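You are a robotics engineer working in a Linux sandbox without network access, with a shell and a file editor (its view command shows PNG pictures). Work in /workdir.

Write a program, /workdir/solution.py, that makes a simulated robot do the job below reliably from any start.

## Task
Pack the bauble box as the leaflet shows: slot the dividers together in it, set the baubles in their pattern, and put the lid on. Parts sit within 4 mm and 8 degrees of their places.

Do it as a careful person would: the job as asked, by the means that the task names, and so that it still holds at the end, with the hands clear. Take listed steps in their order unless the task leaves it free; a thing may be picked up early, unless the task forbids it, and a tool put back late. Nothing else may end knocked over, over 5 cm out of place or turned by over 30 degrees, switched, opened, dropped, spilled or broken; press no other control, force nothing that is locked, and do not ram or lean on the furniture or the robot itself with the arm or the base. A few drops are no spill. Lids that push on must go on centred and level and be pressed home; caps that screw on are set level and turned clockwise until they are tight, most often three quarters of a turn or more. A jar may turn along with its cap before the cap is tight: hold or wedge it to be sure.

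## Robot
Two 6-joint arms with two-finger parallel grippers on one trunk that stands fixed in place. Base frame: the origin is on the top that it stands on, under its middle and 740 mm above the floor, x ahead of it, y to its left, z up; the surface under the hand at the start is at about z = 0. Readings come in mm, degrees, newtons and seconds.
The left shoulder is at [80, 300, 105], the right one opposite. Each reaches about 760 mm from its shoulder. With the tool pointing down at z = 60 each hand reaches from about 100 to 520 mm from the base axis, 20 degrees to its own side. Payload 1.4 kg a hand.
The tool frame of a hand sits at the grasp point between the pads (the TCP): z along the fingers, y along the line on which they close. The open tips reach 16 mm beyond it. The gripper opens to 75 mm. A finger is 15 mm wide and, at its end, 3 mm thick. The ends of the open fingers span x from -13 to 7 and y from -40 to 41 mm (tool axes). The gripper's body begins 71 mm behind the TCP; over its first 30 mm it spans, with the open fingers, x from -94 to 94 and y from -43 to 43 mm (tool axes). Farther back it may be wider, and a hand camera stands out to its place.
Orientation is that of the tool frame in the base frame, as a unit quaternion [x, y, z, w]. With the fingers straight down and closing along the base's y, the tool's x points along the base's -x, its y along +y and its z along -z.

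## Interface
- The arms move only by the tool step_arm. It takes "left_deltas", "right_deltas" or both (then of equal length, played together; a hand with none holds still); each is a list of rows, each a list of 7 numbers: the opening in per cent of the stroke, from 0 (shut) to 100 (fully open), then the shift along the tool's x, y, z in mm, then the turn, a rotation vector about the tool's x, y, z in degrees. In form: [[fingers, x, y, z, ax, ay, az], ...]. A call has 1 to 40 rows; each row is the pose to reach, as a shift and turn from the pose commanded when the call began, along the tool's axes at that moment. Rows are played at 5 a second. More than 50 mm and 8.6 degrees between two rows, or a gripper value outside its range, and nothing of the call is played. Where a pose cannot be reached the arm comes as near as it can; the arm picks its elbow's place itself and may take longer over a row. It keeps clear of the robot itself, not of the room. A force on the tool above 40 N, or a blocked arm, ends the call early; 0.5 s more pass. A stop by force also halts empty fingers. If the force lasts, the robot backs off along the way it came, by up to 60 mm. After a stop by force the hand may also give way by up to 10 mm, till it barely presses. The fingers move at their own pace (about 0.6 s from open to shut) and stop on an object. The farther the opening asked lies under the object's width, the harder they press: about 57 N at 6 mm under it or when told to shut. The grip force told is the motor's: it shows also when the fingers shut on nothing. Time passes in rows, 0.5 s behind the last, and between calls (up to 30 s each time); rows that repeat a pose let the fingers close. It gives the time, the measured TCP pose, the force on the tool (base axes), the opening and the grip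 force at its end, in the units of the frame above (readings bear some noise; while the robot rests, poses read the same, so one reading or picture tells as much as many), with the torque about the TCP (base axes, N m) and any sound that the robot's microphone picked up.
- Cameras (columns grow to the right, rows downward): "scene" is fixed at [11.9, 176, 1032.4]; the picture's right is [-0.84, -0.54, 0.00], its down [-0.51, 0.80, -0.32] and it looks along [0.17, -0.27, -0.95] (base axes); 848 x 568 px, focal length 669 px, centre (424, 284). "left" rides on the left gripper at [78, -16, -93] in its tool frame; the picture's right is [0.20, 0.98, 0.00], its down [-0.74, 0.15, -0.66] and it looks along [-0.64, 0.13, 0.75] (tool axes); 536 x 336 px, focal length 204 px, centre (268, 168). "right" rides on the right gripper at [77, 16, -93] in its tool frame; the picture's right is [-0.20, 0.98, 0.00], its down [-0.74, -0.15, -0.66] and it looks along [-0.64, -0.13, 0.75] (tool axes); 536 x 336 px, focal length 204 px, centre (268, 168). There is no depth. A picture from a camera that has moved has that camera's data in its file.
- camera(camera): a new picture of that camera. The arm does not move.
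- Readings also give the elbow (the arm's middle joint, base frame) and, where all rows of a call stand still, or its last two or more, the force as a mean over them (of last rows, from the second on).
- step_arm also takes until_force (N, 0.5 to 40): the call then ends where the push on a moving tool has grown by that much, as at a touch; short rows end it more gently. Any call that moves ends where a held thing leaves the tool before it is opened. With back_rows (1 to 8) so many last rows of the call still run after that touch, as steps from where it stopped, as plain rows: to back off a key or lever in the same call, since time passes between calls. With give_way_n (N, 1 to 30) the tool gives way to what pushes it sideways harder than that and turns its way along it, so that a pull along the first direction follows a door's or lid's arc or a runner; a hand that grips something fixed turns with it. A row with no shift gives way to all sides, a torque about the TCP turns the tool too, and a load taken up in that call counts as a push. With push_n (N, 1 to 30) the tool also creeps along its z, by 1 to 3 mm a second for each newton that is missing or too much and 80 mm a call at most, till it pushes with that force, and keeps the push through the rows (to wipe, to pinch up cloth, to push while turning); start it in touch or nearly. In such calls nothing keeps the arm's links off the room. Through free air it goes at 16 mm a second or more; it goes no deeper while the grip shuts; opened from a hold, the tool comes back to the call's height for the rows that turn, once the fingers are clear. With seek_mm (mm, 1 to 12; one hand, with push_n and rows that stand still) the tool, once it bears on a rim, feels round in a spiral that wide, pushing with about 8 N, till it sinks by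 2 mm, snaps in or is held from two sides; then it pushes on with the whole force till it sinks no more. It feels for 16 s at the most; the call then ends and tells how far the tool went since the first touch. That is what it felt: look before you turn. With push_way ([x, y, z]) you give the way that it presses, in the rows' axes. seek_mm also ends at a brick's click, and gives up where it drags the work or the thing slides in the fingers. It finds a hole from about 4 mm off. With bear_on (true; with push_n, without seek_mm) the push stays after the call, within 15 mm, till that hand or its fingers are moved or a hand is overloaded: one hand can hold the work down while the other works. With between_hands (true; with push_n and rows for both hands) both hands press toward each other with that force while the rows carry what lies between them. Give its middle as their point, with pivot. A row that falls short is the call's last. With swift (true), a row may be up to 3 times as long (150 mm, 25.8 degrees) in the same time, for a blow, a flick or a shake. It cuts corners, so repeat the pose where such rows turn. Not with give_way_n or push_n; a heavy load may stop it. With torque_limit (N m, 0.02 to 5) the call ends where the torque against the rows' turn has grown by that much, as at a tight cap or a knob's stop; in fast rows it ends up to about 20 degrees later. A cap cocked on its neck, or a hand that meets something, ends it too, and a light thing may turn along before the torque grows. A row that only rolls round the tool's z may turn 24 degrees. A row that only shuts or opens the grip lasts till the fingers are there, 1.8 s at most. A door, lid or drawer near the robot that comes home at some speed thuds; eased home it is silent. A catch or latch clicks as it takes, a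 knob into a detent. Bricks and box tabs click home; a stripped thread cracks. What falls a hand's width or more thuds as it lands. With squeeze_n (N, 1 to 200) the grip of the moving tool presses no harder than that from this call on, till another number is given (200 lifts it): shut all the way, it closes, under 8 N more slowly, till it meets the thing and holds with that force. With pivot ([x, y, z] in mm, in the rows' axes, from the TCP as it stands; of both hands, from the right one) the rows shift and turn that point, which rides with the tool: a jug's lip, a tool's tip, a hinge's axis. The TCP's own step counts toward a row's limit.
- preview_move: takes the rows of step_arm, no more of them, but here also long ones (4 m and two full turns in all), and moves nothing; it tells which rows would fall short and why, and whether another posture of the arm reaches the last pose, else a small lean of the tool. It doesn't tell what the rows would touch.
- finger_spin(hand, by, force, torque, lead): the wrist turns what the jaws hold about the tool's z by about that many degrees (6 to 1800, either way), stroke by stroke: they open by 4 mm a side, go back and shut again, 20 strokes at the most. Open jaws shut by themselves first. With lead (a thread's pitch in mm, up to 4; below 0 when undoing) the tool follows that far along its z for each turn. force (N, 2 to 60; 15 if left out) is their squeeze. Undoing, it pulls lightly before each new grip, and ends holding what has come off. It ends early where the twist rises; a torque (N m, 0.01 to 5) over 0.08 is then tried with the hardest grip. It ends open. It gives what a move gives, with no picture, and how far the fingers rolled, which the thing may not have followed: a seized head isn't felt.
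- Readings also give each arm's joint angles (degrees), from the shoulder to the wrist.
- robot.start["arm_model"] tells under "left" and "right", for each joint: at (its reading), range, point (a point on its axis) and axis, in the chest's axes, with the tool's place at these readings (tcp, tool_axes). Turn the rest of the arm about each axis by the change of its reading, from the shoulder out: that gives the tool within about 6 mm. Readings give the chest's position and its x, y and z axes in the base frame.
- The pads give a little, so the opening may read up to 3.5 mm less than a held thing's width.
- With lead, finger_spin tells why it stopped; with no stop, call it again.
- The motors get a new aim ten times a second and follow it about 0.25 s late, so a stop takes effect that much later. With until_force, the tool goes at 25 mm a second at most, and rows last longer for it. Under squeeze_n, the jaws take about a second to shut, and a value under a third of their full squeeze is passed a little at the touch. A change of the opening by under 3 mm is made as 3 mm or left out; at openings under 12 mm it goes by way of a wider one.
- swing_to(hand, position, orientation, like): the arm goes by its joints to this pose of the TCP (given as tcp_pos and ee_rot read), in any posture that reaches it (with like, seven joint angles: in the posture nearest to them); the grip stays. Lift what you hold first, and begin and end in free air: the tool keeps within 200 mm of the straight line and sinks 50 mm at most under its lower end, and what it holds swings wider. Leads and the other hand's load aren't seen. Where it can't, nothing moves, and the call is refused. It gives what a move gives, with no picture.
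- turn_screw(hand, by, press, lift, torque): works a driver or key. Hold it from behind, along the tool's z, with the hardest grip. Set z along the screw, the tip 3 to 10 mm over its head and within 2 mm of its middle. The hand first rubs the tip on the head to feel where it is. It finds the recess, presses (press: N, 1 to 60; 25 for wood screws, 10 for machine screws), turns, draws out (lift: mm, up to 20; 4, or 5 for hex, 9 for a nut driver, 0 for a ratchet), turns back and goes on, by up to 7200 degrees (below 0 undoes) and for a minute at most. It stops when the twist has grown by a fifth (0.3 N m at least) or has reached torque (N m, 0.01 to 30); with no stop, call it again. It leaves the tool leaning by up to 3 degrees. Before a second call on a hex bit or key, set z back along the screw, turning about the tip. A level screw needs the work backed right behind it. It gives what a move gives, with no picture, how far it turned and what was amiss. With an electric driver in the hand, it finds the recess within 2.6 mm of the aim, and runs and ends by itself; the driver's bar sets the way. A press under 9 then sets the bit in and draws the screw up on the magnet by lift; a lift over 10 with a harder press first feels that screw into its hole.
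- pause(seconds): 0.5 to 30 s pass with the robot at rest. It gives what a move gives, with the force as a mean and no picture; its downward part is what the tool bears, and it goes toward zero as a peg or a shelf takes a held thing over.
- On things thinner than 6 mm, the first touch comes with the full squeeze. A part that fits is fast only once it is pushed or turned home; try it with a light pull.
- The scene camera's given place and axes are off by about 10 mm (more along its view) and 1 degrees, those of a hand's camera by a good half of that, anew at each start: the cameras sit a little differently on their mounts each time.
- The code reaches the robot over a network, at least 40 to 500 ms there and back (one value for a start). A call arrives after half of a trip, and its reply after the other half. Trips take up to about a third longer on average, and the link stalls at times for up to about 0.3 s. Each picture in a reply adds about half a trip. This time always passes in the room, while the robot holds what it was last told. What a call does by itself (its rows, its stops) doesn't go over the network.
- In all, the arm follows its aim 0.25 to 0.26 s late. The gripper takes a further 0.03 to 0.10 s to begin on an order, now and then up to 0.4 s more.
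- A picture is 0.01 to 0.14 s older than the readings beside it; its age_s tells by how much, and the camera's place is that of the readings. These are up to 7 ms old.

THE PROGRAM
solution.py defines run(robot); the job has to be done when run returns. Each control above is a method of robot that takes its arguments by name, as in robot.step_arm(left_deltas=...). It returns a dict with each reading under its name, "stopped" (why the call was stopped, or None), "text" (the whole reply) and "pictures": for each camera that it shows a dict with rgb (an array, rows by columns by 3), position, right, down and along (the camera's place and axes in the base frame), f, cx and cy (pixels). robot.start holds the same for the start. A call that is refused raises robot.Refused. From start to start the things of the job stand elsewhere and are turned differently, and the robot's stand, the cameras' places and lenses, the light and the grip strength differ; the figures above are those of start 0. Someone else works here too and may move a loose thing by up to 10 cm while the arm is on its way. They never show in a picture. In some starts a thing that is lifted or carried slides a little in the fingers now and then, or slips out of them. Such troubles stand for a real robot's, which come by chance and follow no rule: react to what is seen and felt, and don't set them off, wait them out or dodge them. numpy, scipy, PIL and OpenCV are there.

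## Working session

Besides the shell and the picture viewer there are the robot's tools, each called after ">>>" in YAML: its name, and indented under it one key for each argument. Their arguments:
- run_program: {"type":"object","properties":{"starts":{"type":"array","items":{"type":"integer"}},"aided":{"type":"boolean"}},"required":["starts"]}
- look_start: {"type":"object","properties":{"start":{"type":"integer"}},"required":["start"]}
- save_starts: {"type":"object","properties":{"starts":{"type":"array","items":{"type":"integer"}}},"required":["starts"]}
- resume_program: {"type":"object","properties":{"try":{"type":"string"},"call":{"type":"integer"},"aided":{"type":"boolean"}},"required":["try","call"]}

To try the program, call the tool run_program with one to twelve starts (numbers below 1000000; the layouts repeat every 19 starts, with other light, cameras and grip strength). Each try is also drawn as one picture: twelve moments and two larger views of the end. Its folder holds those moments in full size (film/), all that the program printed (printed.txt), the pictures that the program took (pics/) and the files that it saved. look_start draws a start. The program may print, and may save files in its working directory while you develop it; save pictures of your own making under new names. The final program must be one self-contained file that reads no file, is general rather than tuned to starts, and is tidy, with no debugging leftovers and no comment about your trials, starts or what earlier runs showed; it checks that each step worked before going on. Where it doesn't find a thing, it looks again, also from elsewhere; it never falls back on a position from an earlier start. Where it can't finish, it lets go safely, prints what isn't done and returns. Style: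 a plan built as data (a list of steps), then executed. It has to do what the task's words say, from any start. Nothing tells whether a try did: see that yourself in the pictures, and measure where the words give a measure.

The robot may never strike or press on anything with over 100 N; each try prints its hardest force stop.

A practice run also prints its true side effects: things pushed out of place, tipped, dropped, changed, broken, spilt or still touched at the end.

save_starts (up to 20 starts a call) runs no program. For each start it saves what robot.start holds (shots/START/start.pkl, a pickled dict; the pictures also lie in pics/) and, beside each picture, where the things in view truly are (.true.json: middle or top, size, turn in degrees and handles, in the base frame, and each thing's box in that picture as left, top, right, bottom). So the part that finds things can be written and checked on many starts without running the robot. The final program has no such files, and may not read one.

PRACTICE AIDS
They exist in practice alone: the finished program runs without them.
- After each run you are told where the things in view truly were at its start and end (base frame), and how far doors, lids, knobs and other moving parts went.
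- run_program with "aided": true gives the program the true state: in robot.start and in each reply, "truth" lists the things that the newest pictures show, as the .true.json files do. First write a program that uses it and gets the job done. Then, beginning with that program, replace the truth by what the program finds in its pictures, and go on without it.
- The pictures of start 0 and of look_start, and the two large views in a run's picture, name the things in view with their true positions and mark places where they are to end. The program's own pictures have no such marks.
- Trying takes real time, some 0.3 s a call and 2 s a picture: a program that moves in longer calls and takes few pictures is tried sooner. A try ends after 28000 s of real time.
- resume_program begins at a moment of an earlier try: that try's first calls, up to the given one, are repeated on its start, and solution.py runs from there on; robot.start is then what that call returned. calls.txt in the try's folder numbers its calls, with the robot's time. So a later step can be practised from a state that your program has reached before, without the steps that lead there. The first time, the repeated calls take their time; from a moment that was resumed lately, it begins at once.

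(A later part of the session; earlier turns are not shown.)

>>> run_program:
  starts: [221,222,223,224,225,226,227,228,229,230,231,232]

```text
start 221: the program ran to its end; ended at 920 s after 511 calls; force stops 0; side effects: none; picture: runs/053_start221/film.png
truly, at the start (base frame, mm): bauble box middle [272.0, 119.0, 27.0], turned -51.0 degrees; red divider middle [411.0, 365.0, 26.0], turned -90.0 degrees; red divider middle [459.0, 365.0, 26.0], turned -90.0 degrees; green divider middle [412.0, -120.0, 26.0], turned -90.0 degrees; green divider middle [460.0, -120.0, 26.0], turned -90.0 degrees; silver bauble middle [136.0, -201.0, 17.0], turned 107.0 degrees; gold bauble middle [152.0, -32.0, 21.0], turned 128.0 degrees; gold bauble middle [145.0, -114.0, 21.0], turned 112.0 degrees; gold bauble middle [470.0, -273.0, 18.0], turned 125.0 degrees; gold bauble middle [292.0, -56.0, 33.0], turned -90.0 degrees; red bauble middle [292.0, -120.0, 33.0], turned -90.0 degrees; red bauble middle [354.0, -56.0, 33.0], turned -90.0 degrees; red bauble middle [292.0, -184.0, 33.0], turned -90.0 degrees; red bauble middle [354.0, -120.0, 33.0], turned -90.0 degrees; window lid middle [274.0, 456.0, 37.0], turned 8.0 degrees; parts board middle [339.0, 365.0, 8.0], turned -90.0 degrees
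truly, at the end (base frame, mm): bauble box middle [264.0, 118.0, 27.0], turned -52.0 degrees; red divider middle [282.0, 131.0, 24.0], turned 128.0 degrees; red divider middle [246.0, 103.0, 24.0], turned 128.0 degrees; green divider middle [278.0, 99.0, 24.0], turned -141.0 degrees; green divider middle [250.0, 136.0, 24.0], turned -142.0 degrees; silver bauble middle [264.0, 119.0, 25.0], turned -41.0 degrees; gold bauble middle [235.0, 155.0, 25.0], turned 156.0 degrees; gold bauble middle [293.0, 80.0, 25.0], turned 150.0 degrees; gold bauble middle [300.0, 146.0, 25.0], turned -152.0 degrees; gold bauble middle [227.0, 89.0, 25.0], turned -82.0 degrees; red bauble middle [255.0, 51.0, 25.0], turned -72.0 degrees; red bauble middle [198.0, 125.0, 25.0], turned -63.0 degrees; red bauble middle [272.0, 184.0, 25.0], turned -53.0 degrees; red bauble middle [330.0, 110.0, 25.0], turned -73.0 degrees; window lid middle [265.0, 118.0, 58.0], turned -52.0 degrees; parts board middle [339.0, 365.0, 8.0], turned -90.0 degrees
The box is packed.

start 222: the program ran to its end; ended at 693 s after 441 calls; force stops 0; side effects: none; picture: runs/053_start222/film.png
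truly, at the start (base frame, mm): bauble box middle [341.0, 234.0, 27.0], turned 111.0 degrees; red divider middle [429.0, 470.0, 26.0], turned -87.0 degrees; red divider middle [477.0, 473.0, 26.0], turned -87.0 degrees; green divider middle [421.0, -59.0, 26.0], turned -89.0 degrees; green divider middle [469.0, -58.0, 26.0], turned -89.0 degrees; silver bauble middle [172.0, -94.0, 21.0], turned -64.0 degrees; gold bauble middle [162.0, -29.0, 21.0], turned -62.0 degrees; gold bauble middle [239.0, -61.0, 33.0], turned -89.0 degrees; gold bauble middle [363.0, -123.0, 33.0], turned -89.0 degrees; gold bauble middle [300.0, 4.0, 33.0], turned -89.0 degrees; red bauble middle [301.0, -60.0, 33.0], turned -89.0 degrees; red bauble middle [362.0, 5.0, 33.0], turned -89.0 degrees; red bauble middle [301.0, -124.0, 33.0], turned -89.0 degrees; red bauble middle [363.0, -59.0, 33.0], turned -89.0 degrees; window lid middle [269.0, 558.0, 33.0], turned -75.0 degrees; parts board middle [357.0, 466.0, 8.0], turned -87.0 degrees
truly, at the end (base frame, mm): bauble box middle [340.0, 235.0, 27.0], turned 110.0 degrees; red divider middle [362.0, 242.0, 24.0], turned 110.0 degrees; red divider middle [319.0, 227.0, 24.0], turned 110.0 degrees; green divider middle [348.0, 213.0, 24.0], turned 20.0 degrees; green divider middle [333.0, 256.0, 24.0], turned 19.0 degrees; silver bauble middle [341.0, 235.0, 25.0], turned -9.0 degrees; gold bauble middle [297.0, 219.0, 25.0], turned -6.0 degrees; gold bauble middle [356.0, 191.0, 25.0], turned -51.0 degrees; gold bauble middle [383.0, 251.0, 25.0], turned -53.0 degrees; gold bauble middle [324.0, 279.0, 25.0], turned -41.0 degrees; red bauble middle [311.0, 174.0, 25.0], turned -60.0 degrees; red bauble middle [278.0, 263.0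, 25.0], turned -49.0 degrees; red bauble middle [368.0, 295.0, 25.0], turned -31.0 degrees; red bauble middle [400.0, 207.0, 25.0], turned -60.0 degrees; window lid middle [340.0, 235.0, 58.0], turned -160.0 degrees; parts board middle [357.0, 466.0, 8.0], turned -87.0 degrees
The box is packed.

start 223: the program ran to its end; ended at 640 s after 417 calls; force stops 0; side effects: none; picture: runs/053_start223/film.png
truly, at the start (base frame, mm): bauble box middle [326.0, 212.0, 27.0], turned 29.0 degrees; red divider middle [426.0, 465.0, 26.0], turned -92.0 degrees; red divider middle [474.0, 463.0, 26.0], turned -92.0 degrees; green divider middle [416.0, -51.0, 26.0], turned -89.0 degrees; green divider middle [464.0, -51.0, 26.0], turned -89.0 degrees; silver bauble middle [234.0, -118.0, 33.0], turned -89.0 degrees; gold bauble middle [166.0, -8.0, 21.0], turned -114.0 degrees; gold bauble middle [146.0, -119.0, 21.0], turned -124.0 degrees; gold bauble middle [358.0, -116.0, 33.0], turned -89.0 degrees; gold bauble middle [295.0, 11.0, 33.0], turned -89.0 degrees; red bauble middle [296.0, -53.0, 33.0], turned -89.0 degrees; red bauble middle [357.0, 12.0, 33.0], turned -89.0 degrees; red bauble middle [296.0, -117.0, 33.0], turned -89.0 degrees; red bauble middle [358.0, -52.0, 33.0], turned -89.0 degrees; window lid middle [285.0, 560.0, 34.0], turned 161.0 degrees; parts board middle [354.0, 468.0, 8.0], turned -92.0 degrees
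truly, at the end (base frame, mm): bauble box middle [318.0, 216.0, 27.0], turned 30.0 degrees; red divider middle [330.0, 196.0, 24.0], turned -151.0 degrees; red divider middle [308.0, 236.0, 24.0], turned -150.0 degrees; green divider middle [299.0, 205.0, 24.0], turned -60.0 degrees; green divider middle [339.0, 227.0, 24.0], turned -61.0 degrees; silver bauble middle [320.0, 216.0, 25.0], turned -40.0 degrees; gold bauble middle [296.0, 257.0, 25.0], turned -54.0 degrees; gold bauble middle [342.0, 176.0, 25.0], turned -64.0 degrees; gold bauble middle [278.0, 192.0, 25.0], turned -82.0 degrees; gold bauble middle [360.0, 240.0, 25.0], turned -50.0 degrees; red bauble middle [253.0, 234.0, 25.0], turned -50.0 degrees; red bauble middle [336.0, 280.0, 25.0], turned -50.0 degrees; red bauble middle [383.0, 199.0, 25.0], turned -50.0 degrees; red bauble middle [301.0, 151.0, 25.0], turned -91.0 degrees; window lid middle [319.0, 215.0, 58.0], turned 30.0 degrees; parts board middle [354.0, 468.0, 8.0], turned -92.0 degrees
The box is packed.

start 224: the program ran to its end; ended at 979 s after 584 calls; force stops 0; side effects: none; picture: runs/053_start224/film.png
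truly, at the start (base frame, mm): bauble box middle [369.0, 133.0, 27.0], turned -171.0 degrees; red divider middle [405.0, 382.0, 26.0], turned -76.0 degrees; red divider middle [452.0, 394.0, 26.0], turned -76.0 degrees; green divider middle [422.0, -117.0, 26.0], turned -92.0 degrees; green divider middle [470.0, -119.0, 26.0], turned -92.0 degrees; silver bauble middle [148.0, -163.0, 21.0], turned -68.0 degrees; gold bauble middle [243.0, -45.0, 33.0], turned -92.0 degrees; gold bauble middle [187.0, -31.0, 21.0], turned -132.0 degrees; gold bauble middle [362.0, -178.0, 33.0], turned -92.0 degrees; gold bauble middle [305.0, -48.0, 33.0], turned -92.0 degrees; red bauble middle [302.0, -112.0, 33.0], turned -92.0 degrees; red bauble middle [367.0, -50.0, 33.0], turned -92.0 degrees; red bauble middle [329.0, -269.0, 17.0], turned 57.0 degrees; red bauble middle [399.0, -274.0, 17.0], turned -20.0 degrees; window lid middle [265.0, 344.0, 37.0], turned 33.0 degrees; parts board middle [335.0, 366.0, 8.0], turned -76.0 degrees
truly, at the end (base frame, mm): bauble box middle [366.0, 127.0, 27.0], turned -172.0 degrees; red divider middle [368.0, 104.0, 24.0], turned 8.0 degrees; red divider middle [363.0, 150.0, 24.0], turned 9.0 degrees; green divider middle [343.0, 124.0, 24.0], turned -84.0 degrees; green divider middle [388.0, 130.0, 24.0], turned -82.0 degrees; silver bauble middle [366.0, 128.0, 25.0], turned 14.0 degrees; gold bauble middle [360.0, 174.0, 25.0], turned -54.0 degrees; gold bauble middle [320.0, 120.0, 25.0], turned -81.0 degrees; gold bauble middle [370.0, 82.0, 25.0], turned -63.0 degrees; gold bauble middle [413.0, 134.0, 25.0], turned -66.0 degrees; red bauble middle [313.0, 166.0, 25.0], turned -54.0 degrees; red bauble middle [405.0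, 180.0, 25.0], turned -54.0 degrees; red bauble middle [326.0, 74.0, 25.0], turned 113.0 degrees; red bauble middle [418.0, 86.0, 25.0], turned -127.0 degrees; window lid middle [365.0, 126.0, 58.0], turned 8.0 degrees; parts board middle [335.0, 366.0, 8.0], turned -76.0 degrees
gold bauble at the first side: the gold bauble has slipped out
The box is packed.

start 225: the program ran to its end; ended at 823 s after 442 calls; force stops 0; side effects: none; picture: runs/053_start225/film.png
truly, at the start (base frame, mm): bauble box middle [270.0, 130.0, 27.0], turned 58.0 degrees; red divider middle [374.0, 398.0, 26.0], turned -92.0 degrees; red divider middle [421.0, 396.0, 26.0], turned -92.0 degrees; green divider middle [376.0, -93.0, 26.0], turned -88.0 degrees; green divider middle [424.0, -92.0, 26.0], turned -88.0 degrees; silver bauble middle [116.0, -161.0, 21.0], turned -128.0 degrees; gold bauble middle [192.0, -35.0, 33.0], turned -88.0 degrees; gold bauble middle [97.0, 3.0, 21.0], turned 30.0 degrees; gold bauble middle [320.0, -159.0, 33.0], turned -88.0 degrees; gold bauble middle [254.0, -33.0, 33.0], turned -88.0 degrees; red bauble middle [256.0, -97.0, 33.0], turned -88.0 degrees; red bauble middle [316.0, -31.0, 33.0], turned -88.0 degrees; red bauble middle [258.0, -161.0, 33.0], turned -88.0 degrees; red bauble middle [318.0, -95.0, 33.0], turned -88.0 degrees; window lid middle [218.0, 404.0, 37.0], turned -167.0 degrees; parts board middle [302.0, 400.0, 8.0], turned -92.0 degrees
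truly, at the end (base frame, mm): bauble box middle [266.0, 126.0, 27.0], turned 59.0 degrees; red divider middle [286.0, 115.0, 24.0], turned -122.0 degrees; red divider middle [246.0, 139.0, 24.0], turned -122.0 degrees; green divider middle [253.0, 107.0, 24.0], turned 149.0 degrees; green divider middle [279.0, 146.0, 24.0], turned -32.0 degrees; silver bauble middle [266.0, 127.0, 25.0], turned -111.0 degrees; gold bauble middle [226.0, 150.0, 25.0], turned -59.0 degrees; gold bauble middle [241.0, 87.0, 25.0], turned 148.0 degrees; gold bauble middle [306.0, 105.0, 25.0], turned -60.0 degrees; gold bauble middle [291.0, 167.0, 25.0], turned -60.0 degrees; red bauble middle [201.0, 112.0, 25.0], turned -63.0 degrees; red bauble middle [247.0, 191.0, 25.0], turned -70.0 degrees; red bauble middle [329.0, 141.0, 25.0], turned -60.0 degrees; red bauble middle [282.0, 63.0, 25.0], turned -68.0 degrees; window lid middle [266.0, 127.0, 58.0], turned 149.0 degrees; parts board middle [302.0, 400.0, 8.0], turned -92.0 degrees
The box is packed.

start 226: the program ran to its end; ended at 1208 s after 711 calls; force stops 0; side effects: none; picture: runs/053_start226/film.png
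truly, at the start (base frame, mm): bauble box middle [271.0, 139.0, 27.0], turned -17.0 degrees; red divider middle [426.0, 385.0, 26.0], turned -87.0 degrees; red divider middle [473.0, 387.0, 26.0], turned -87.0 degrees; green divider middle [412.0, -120.0, 26.0], turned -90.0 degrees; green divider middle [460.0, -120.0, 26.0], turned -90.0 degrees; silver bauble middle [173.0, -160.0, 21.0], turned -8.0 degrees; gold bauble middle [146.0, -232.0, 21.0], turned 61.0 degrees; gold bauble middle [153.0, -26.0, 21.0], turned -169.0 degrees; gold bauble middle [468.0, 34.0, 17.0], turned -154.0 degrees; gold bauble middle [292.0, -56.0, 33.0], turned -90.0 degrees; red bauble middle [325.0, 32.0, 17.0], turned -180.0 degrees; red bauble middle [354.0, -56.0, 33.0], turned -90.0 degrees; red bauble middle [379.0, -276.0, 17.0], turned -40.0 degrees; red bauble middle [354.0, -120.0, 33.0], turned -90.0 degrees; window lid middle [285.0, 461.0, 36.0], turned -131.0 degrees; parts board middle [354.0, 381.0, 8.0], turned -87.0 degrees
truly, at the end (base frame, mm): bauble box middle [265.0, 136.0, 27.0], turned -15.0 degrees; red divider middle [271.0, 158.0, 24.0], turned 165.0 degrees; red divider middle [259.0, 114.0, 24.0], turned -15.0 degrees; green divider middle [287.0, 130.0, 24.0], turned -105.0 degrees; green divider middle [243.0, 142.0, 24.0], turned -106.0 degrees; silver bauble middle [265.0, 136.0, 25.0], turned 26.0 degrees; gold bauble middle [309.0, 124.0, 25.0], turned 118.0 degrees; gold bauble middle [218.0, 148.0, 25.0], turned -131.0 degrees; gold bauble middle [277.0, 181.0, 25.0], turned 123.0 degrees; gold bauble middle [252.0, 90.0, 25.0], turned -86.0 degrees; red bauble middle [231.0, 193.0, 25.0], turned 8.0 degrees; red bauble middle [206.0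, 103.0, 25.0], turned -66.0 degrees; red bauble middle [321.0, 169.0, 25.0], turned -120.0 degrees; red bauble middle [297.0, 78.0, 25.0], turned -66.0 degrees; window lid middle [265.0, 136.0, 58.0], turned 165.0 degrees; parts board middle [354.0, 381.0, 8.0], turned -87.0 degrees
gold bauble at the third side: no hand can take the gold bauble to its place
gold bauble at the fourth side: no hand can take the gold bauble to its place
gold bauble at the fourth side: no hand can take the gold bauble to its place
red bauble in the first corner: no hand can take the red bauble to its place
The box is packed.

start 227: the program ran to its end; ended at 881 s after 566 calls; force stops 0; side effects: none; picture: runs/053_start227/film.png
truly, at the start (base frame, mm): bauble box middle [321.0, 178.0, 27.0], turned -162.0 degrees; red divider middle [366.0, 408.0, 26.0], turned -88.0 degrees; red divider middle [414.0, 410.0, 26.0], turned -88.0 degrees; green divider middle [362.0, -70.0, 26.0], turned -90.0 degrees; green divider middle [410.0, -70.0, 26.0], turned -90.0 degrees; silver bauble middle [180.0, -134.0, 33.0], turned -90.0 degrees; gold bauble middle [124.0, -29.0, 21.0], turned -19.0 degrees; gold bauble middle [97.0, -102.0, 21.0], turned -11.0 degrees; gold bauble middle [304.0, -134.0, 33.0], turned -90.0 degrees; gold bauble middle [239.0, -68.0, 33.0], turned 141.0 degrees; red bauble middle [297.0, -228.0, 17.0], turned -54.0 degrees; red bauble middle [304.0, -6.0, 33.0], turned -90.0 degrees; red bauble middle [242.0, -134.0, 33.0], turned -90.0 degrees; red bauble middle [304.0, -70.0, 33.0], turned -90.0 degrees; window lid middle [253.0, 371.0, 37.0], turned -174.0 degrees; parts board middle [294.0, 406.0, 8.0], turned -88.0 degrees
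truly, at the end (base frame, mm): bauble box middle [315.0, 180.0, 27.0], turned -162.0 degrees; red divider middle [323.0, 158.0, 24.0], turned -162.0 degrees; red divider middle [309.0, 202.0, 24.0], turned -162.0 degrees; green divider middle [294.0, 173.0, 24.0], turned -72.0 degrees; green divider middle [337.0, 187.0, 24.0], turned -72.0 degrees; silver bauble middle [316.0, 180.0, 25.0], turned -41.0 degrees; gold bauble middle [301.0, 225.0, 25.0], turned 38.0 degrees; gold bauble middle [330.0, 136.0, 25.0], turned 50.0 degrees; gold bauble middle [270.0, 165.0, 25.0], turned -93.0 degrees; gold bauble middle [360.0, 195.0, 25.0], turned 93.0 degrees; red bauble middle [373.0, 151.0, 25.0], turned -112.0 degrees; red bauble middle [345.0, 240.0, 25.0], turned -52.0 degrees; red bauble middle [285.0, 121.0, 25.0], turned -93.0 degrees; red bauble middle [256.0, 210.0, 25.0], turned -62.0 degrees; window lid middle [316.0, 180.0, 58.0], turned 108.0 degrees; parts board middle [294.0, 406.0, 8.0], turned -88.0 degrees
The box is packed.

start 228: the program ran to its end; ended at 777 s after 448 calls; force stops 0; side effects: none; picture: runs/053_start228/film.png
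truly, at the start (base frame, mm): bauble box middle [242.0, -104.0, 27.0], turned 54.0 degrees; red divider middle [421.0, 176.0, 26.0], turned -87.0 degrees; red divider middle [469.0, 178.0, 26.0], turned -87.0 degrees; green divider middle [419.0, -330.0, 26.0], turned -91.0 degrees; green divider middle [467.0, -331.0, 26.0], turned -91.0 degrees; silver bauble middle [171.0, -332.0, 21.0], turned 88.0 degrees; gold bauble middle [131.0, -252.0, 21.0], turned -92.0 degrees; gold bauble middle [182.0, -399.0, 21.0], turned -113.0 degrees; gold bauble middle [360.0, -393.0, 33.0], turned -91.0 degrees; gold bauble middle [301.0, -264.0, 33.0], turned -91.0 degrees; red bauble middle [299.0, -328.0, 33.0], turned -91.0 degrees; red bauble middle [363.0, -265.0, 33.0], turned -91.0 degrees; red bauble middle [298.0, -392.0, 33.0], turned -91.0 degrees; red bauble middle [361.0, -329.0, 33.0], turned -91.0 degrees; window lid middle [267.0, 188.0, 37.0], turned -67.0 degrees; parts board middle [347.0, -329.0, 8.0], turned -91.0 degrees
truly, at the end (base frame, mm): bauble box middle [210.0, -49.0, 27.0], turned 54.0 degrees; red divider middle [228.0, -62.0, 24.0], turned -126.0 degrees; red divider middle [191.0, -35.0, 24.0], turned -126.0 degrees; green divider middle [196.0, -68.0, 24.0], turned -36.0 degrees; green divider middle [223.0, -30.0, 24.0], turned -36.0 degrees; silver bauble middle [209.0, -48.0, 25.0], turned -177.0 degrees; gold bauble middle [172.0, -19.0, 25.0], turned 32.0 degrees; gold bauble middle [182.0, -85.0, 25.0], turned -9.0 degrees; gold bauble middle [247.0, -76.0, 25.0], turned -28.0 degrees; gold bauble middle [237.0, -11.0, 25.0], turned -45.0 degrees; red bauble middle [144.0, -58.0, 25.0], turned -21.0 degrees; red bauble middle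 [199.0, 17.0, 25.0], turned -36.0 degrees; red bauble middle [275.0, -38.0, 25.0], turned -28.0 degrees; red bauble middle [219.0, -115.0, 25.0], turned -47.0 degrees; window lid middle [209.0, -49.0, 58.0], turned -126.0 degrees; parts board middle [347.0, -329.0, 8.0], turned -91.0 degrees
The box is packed.

start 229: the program ran to its end; ended at 760 s after 488 calls; force stops 0; side effects: none; picture: runs/053_start229/film.png
truly, at the start (base frame, mm): bauble box middle [302.0, 149.0, 27.0], turned -137.0 degrees; red divider middle [402.0, 393.0, 26.0], turned -90.0 degrees; red divider middle [450.0, 392.0, 26.0], turned -90.0 degrees; green divider middle [417.0, -105.0, 26.0], turned -92.0 degrees; green divider middle [465.0, -107.0, 26.0], turned -92.0 degrees; silver bauble middle [233.0, -162.0, 33.0], turned -92.0 degrees; gold bauble middle [169.0, -42.0, 21.0], turned -23.0 degrees; gold bauble middle [135.0, -190.0, 21.0], turned -173.0 degrees; gold bauble middle [357.0, -167.0, 33.0], turned -92.0 degrees; gold bauble middle [300.0, -36.0, 33.0], turned -92.0 degrees; red bauble middle [297.0, -100.0, 33.0], turned -92.0 degrees; red bauble middle [362.0, -39.0, 33.0], turned -92.0 degrees; red bauble middle [295.0, -164.0, 33.0], turned -92.0 degrees; red bauble middle [359.0, -103.0, 33.0], turned -92.0 degrees; window lid middle [272.0, 457.0, 37.0], turned -36.0 degrees; parts board middle [330.0, 393.0, 8.0], turned -90.0 degrees
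truly, at the end (base frame, mm): bauble box middle [303.0, 145.0, 27.0], turned -138.0 degrees; red divider middle [319.0, 128.0, 24.0], turned -138.0 degrees; red divider middle [288.0, 163.0, 24.0], turned -138.0 degrees; green divider middle [286.0, 130.0, 24.0], turned -48.0 degrees; green divider middle [321.0, 161.0, 24.0], turned -47.0 degrees; silver bauble middle [302.0, 145.0, 25.0], turned -51.0 degrees; gold bauble middle [271.0, 180.0, 25.0], turned 19.0 degrees; gold bauble middle [333.0, 110.0, 25.0], turned -161.0 degrees; gold bauble middle [267.0, 115.0, 25.0], turned -51.0 degrees; gold bauble middle [337.0, 176.0, 25.0], turned -71.0 degrees; red bauble middle [236.0, 150.0, 25.0], turned -70.0 degrees; red bauble middle [304.0, 212.0, 25.0], turned -61.0 degrees; red bauble middle [370.0, 142.0, 25.0], turned -68.0 degrees; red bauble middle [299.0, 79.0, 25.0], turned -71.0 degrees; window lid middle [303.0, 144.0, 58.0], turned -138.0 degrees; parts board middle [330.0, 393.0, 8.0], turned -90.0 degrees
gold bauble at the fourth side: the gold bauble at the fourth side doesn't sit right
The box is packed.

start 230: the program ran to its end; ended at 887 s after 498 calls; force stops 0; side effects: none; picture: runs/053_start230/film.png
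truly, at the start (base frame, mm): bauble box middle [325.0, 198.0, 27.0], turned -97.0 degrees; red divider middle [415.0, 497.0, 26.0], turned -91.0 degrees; red divider middle [463.0, 496.0, 26.0], turned -91.0 degrees; green divider middle [418.0, -50.0, 26.0], turned -87.0 degrees; green divider middle [466.0, -47.0, 26.0], turned -87.0 degrees; silver bauble middle [155.0, -77.0, 21.0], turned -117.0 degrees; gold bauble middle [142.0, 0.0, 21.0], turned -52.0 degrees; gold bauble middle [154.0, 93.0, 21.0], turned -5.0 degrees; gold bauble middle [364.0, -117.0, 33.0], turned -87.0 degrees; gold bauble middle [294.0, 7.0, 33.0], turned -87.0 degrees; red bauble middle [298.0, -57.0, 33.0], turned -87.0 degrees; red bauble middle [433.0, 104.0, 17.0], turned -90.0 degrees; red bauble middle [302.0, -121.0, 33.0], turned -87.0 degrees; red bauble middle [360.0, -53.0, 33.0], turned -87.0 degrees; window lid middle [276.0, 543.0, 37.0], turned 51.0 degrees; box leaflet middle [613.0, 208.0, 133.0], turned -89.0 degrees
truly, at the end (base frame, mm): bauble box middle [324.0, 196.0, 27.0], turned -97.0 degrees; red divider middle [347.0, 193.0, 24.0], turned -97.0 degrees; red divider middle [301.0, 199.0, 24.0], turned -97.0 degrees; green divider middle [322.0, 173.0, 24.0], turned -6.0 degrees; green divider middle [327.0, 219.0, 24.0], turned -7.0 degrees; silver bauble middle [325.0, 195.0, 25.0], turned -64.0 degrees; gold bauble middle [319.0, 149.0, 25.0], turned -7.0 degrees; gold bauble middle [330.0, 243.0, 25.0], turned 36.0 degrees; gold bauble middle [370.0, 190.0, 25.0], turned -57.0 degrees; gold bauble middle [278.0, 202.0, 25.0], turned -64.0 degrees; red bauble middle [270.0, 157.0, 25.0], turned -55.0 degrees; red bauble middle [281.0, 249.0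, 25.0], turned 78.0 degrees; red bauble middle [377.0, 239.0, 25.0], turned -33.0 degrees; red bauble middle [366.0, 143.0, 25.0], turned -67.0 degrees; window lid middle [325.0, 196.0, 58.0], turned -7.0 degrees; parts board middle [343.0, 498.0, 8.0], turned -91.0 degrees
The box is packed.

start 231: the program ran to its end; ended at 1014 s after 545 calls; force stops 0; side effects: none; picture: runs/053_start231/film.png
truly, at the start (base frame, mm): bauble box middle [392.0, 55.0, 27.0], turned -60.0 degrees; red divider middle [395.0, 301.0, 26.0], turned -92.0 degrees; red divider middle [443.0, 300.0, 26.0], turned -92.0 degrees; green divider middle [432.0, -168.0, 26.0], turned -89.0 degrees; green divider middle [480.0, -167.0, 26.0], turned -89.0 degrees; silver bauble middle [152.0, -143.0, 21.0], turned 68.0 degrees; gold bauble middle [140.0, -64.0, 21.0], turned 49.0 degrees; gold bauble middle [139.0, -242.0, 21.0], turned 15.0 degrees; gold bauble middle [375.0, -233.0, 33.0], turned -89.0 degrees; gold bauble middle [311.0, -106.0, 33.0], turned -89.0 degrees; red bauble middle [312.0, -170.0, 33.0], turned -89.0 degrees; red bauble middle [373.0, -105.0, 33.0], turned -89.0 degrees; red bauble middle [313.0, -234.0, 33.0], turned -89.0 degrees; red bauble middle [459.0, -322.0, 17.0], turned -148.0 degrees; window lid middle [277.0, 398.0, 37.0], turned -132.0 degrees; parts board middle [323.0, 303.0, 8.0], turned -92.0 degrees
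truly, at the end (base frame, mm): bauble box middle [388.0, 59.0, 27.0], turned -60.0 degrees; red divider middle [368.0, 47.0, 24.0], turned 120.0 degrees; red divider middle [408.0, 70.0, 24.0], turned -60.0 degrees; green divider middle [400.0, 39.0, 24.0], turned -150.0 degrees; green divider middle [377.0, 79.0, 24.0], turned -150.0 degrees; silver bauble middle [389.0, 57.0, 25.0], turned 101.0 degrees; gold bauble middle [348.0, 34.0, 25.0], turned 81.0 degrees; gold bauble middle [428.0, 80.0, 25.0], turned 136.0 degrees; gold bauble middle [413.0, 18.0, 25.0], turned -59.0 degrees; gold bauble middle [365.0, 99.0, 25.0], turned -84.0 degrees; red bauble middle [371.0, -6.0, 25.0], turned -81.0 degrees; red bauble middle [324.0, 75.0, 25.0], turned -70.0 degrees; red bauble middle [452.0, 42.0, 25.0], turned -57.0 degrees; red bauble middle [404.0, 121.0, 25.0], turned -90.0 degrees; window lid middle [388.0, 58.0, 58.0], turned -150.0 degrees; parts board middle [322.0, 303.0, 8.0], turned -92.0 degrees
The box is packed.

start 232: the program ran to its end; ended at 844 s after 494 calls; force stops 0; side effects: none; picture: runs/053_start232/film.png
truly, at the start (base frame, mm): bauble box middle [340.0, 195.0, 27.0], turned -63.0 degrees; red divider middle [430.0, 467.0, 26.0], turned -89.0 degrees; red divider middle [478.0, 467.0, 26.0], turned -89.0 degrees; green divider middle [421.0, -56.0, 26.0], turned -90.0 degrees; green divider middle [469.0, -56.0, 26.0], turned -90.0 degrees; silver bauble middle [144.0, 10.0, 21.0], turned 8.0 degrees; gold bauble middle [167.0, -87.0, 21.0], turned 53.0 degrees; gold bauble middle [167.0, 71.0, 21.0], turned -47.0 degrees; gold bauble middle [363.0, -121.0, 33.0], turned -90.0 degrees; gold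 bauble middle [301.0, 7.0, 33.0], turned -90.0 degrees; red bauble middle [423.0, 108.0, 17.0], turned 90.0 degrees; red bauble middle [363.0, 7.0, 33.0], turned -90.0 degrees; red bauble middle [301.0, -121.0, 33.0], turned -90.0 degrees; red bauble middle [363.0, -57.0, 33.0], turned -90.0 degrees; window lid middle [274.0, 470.0, 37.0], turned -176.0 degrees; parts board middle [358.0, 466.0, 8.0], turned -89.0 degrees
truly, at the end (base frame, mm): bauble box middle [329.0, 197.0, 27.0], turned -63.0 degrees; red divider middle [350.0, 207.0, 24.0], turned 117.0 degrees; red divider middle [309.0, 187.0, 24.0], turned 117.0 degrees; green divider middle [340.0, 177.0, 24.0], turned 27.0 degrees; green divider middle [319.0, 218.0, 24.0], turned 26.0 degrees; silver bauble middle [328.0, 197.0, 25.0], turned 56.0 degrees; gold bauble middle [370.0, 218.0, 25.0], turned 113.0 degrees; gold bauble middle [308.0, 239.0, 25.0], turned -1.0 degrees; gold bauble middle [352.0, 155.0, 25.0], turned -66.0 degrees; gold bauble middle [288.0, 175.0, 25.0], turned -64.0 degrees; red bauble middle [264.0, 217.0, 25.0], turned 156.0 degrees; red bauble middle [308.0, 134.0, 25.0], turned -99.0 degrees; red bauble middle [349.0, 260.0, 25.0], turned -34.0 degrees; red bauble middle [391.0, 177.0, 25.0], turned -72.0 degrees; window lid middle [329.0, 196.0, 58.0], turned 117.0 degrees; parts board middle [358.0, 466.0, 8.0], turned -89.0 degrees
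The box is packed.
```

```bash
cd /workdir; cp solution.py tmp/solution_053.py; rm -rf src_053; cp -r src src_053; ls runs/053_start226 | head -20; cat runs/053_start226/printed.txt; head -5 runs/053_start226/calls.txt; ls runs/053_start226/film | head -20
```

```text
calls.txt
film
film.png
pics
printed.txt
solution.py
gold bauble at the third side: no hand can take the gold bauble to its place
gold bauble at the fourth side: no hand can take the gold bauble to its place
gold bauble at the fourth side: no hand can take the gold bauble to its place
red bauble in the first corner: no hand can take the red bauble to its place
The box is packed.
1 1.1 s swing_to
2 2.0 s swing_to
3 4.3 s step_arm
4 6.9 s step_arm
5 7.1 s camera
00_0s.png
01_38s.png
02_104s.png
03_150s.png
04_216s.png
05_297s.png
06_410s.png
07_574s.png
08_790s.png
09_928s.png
10_1087s.png
11_1208s.png
```

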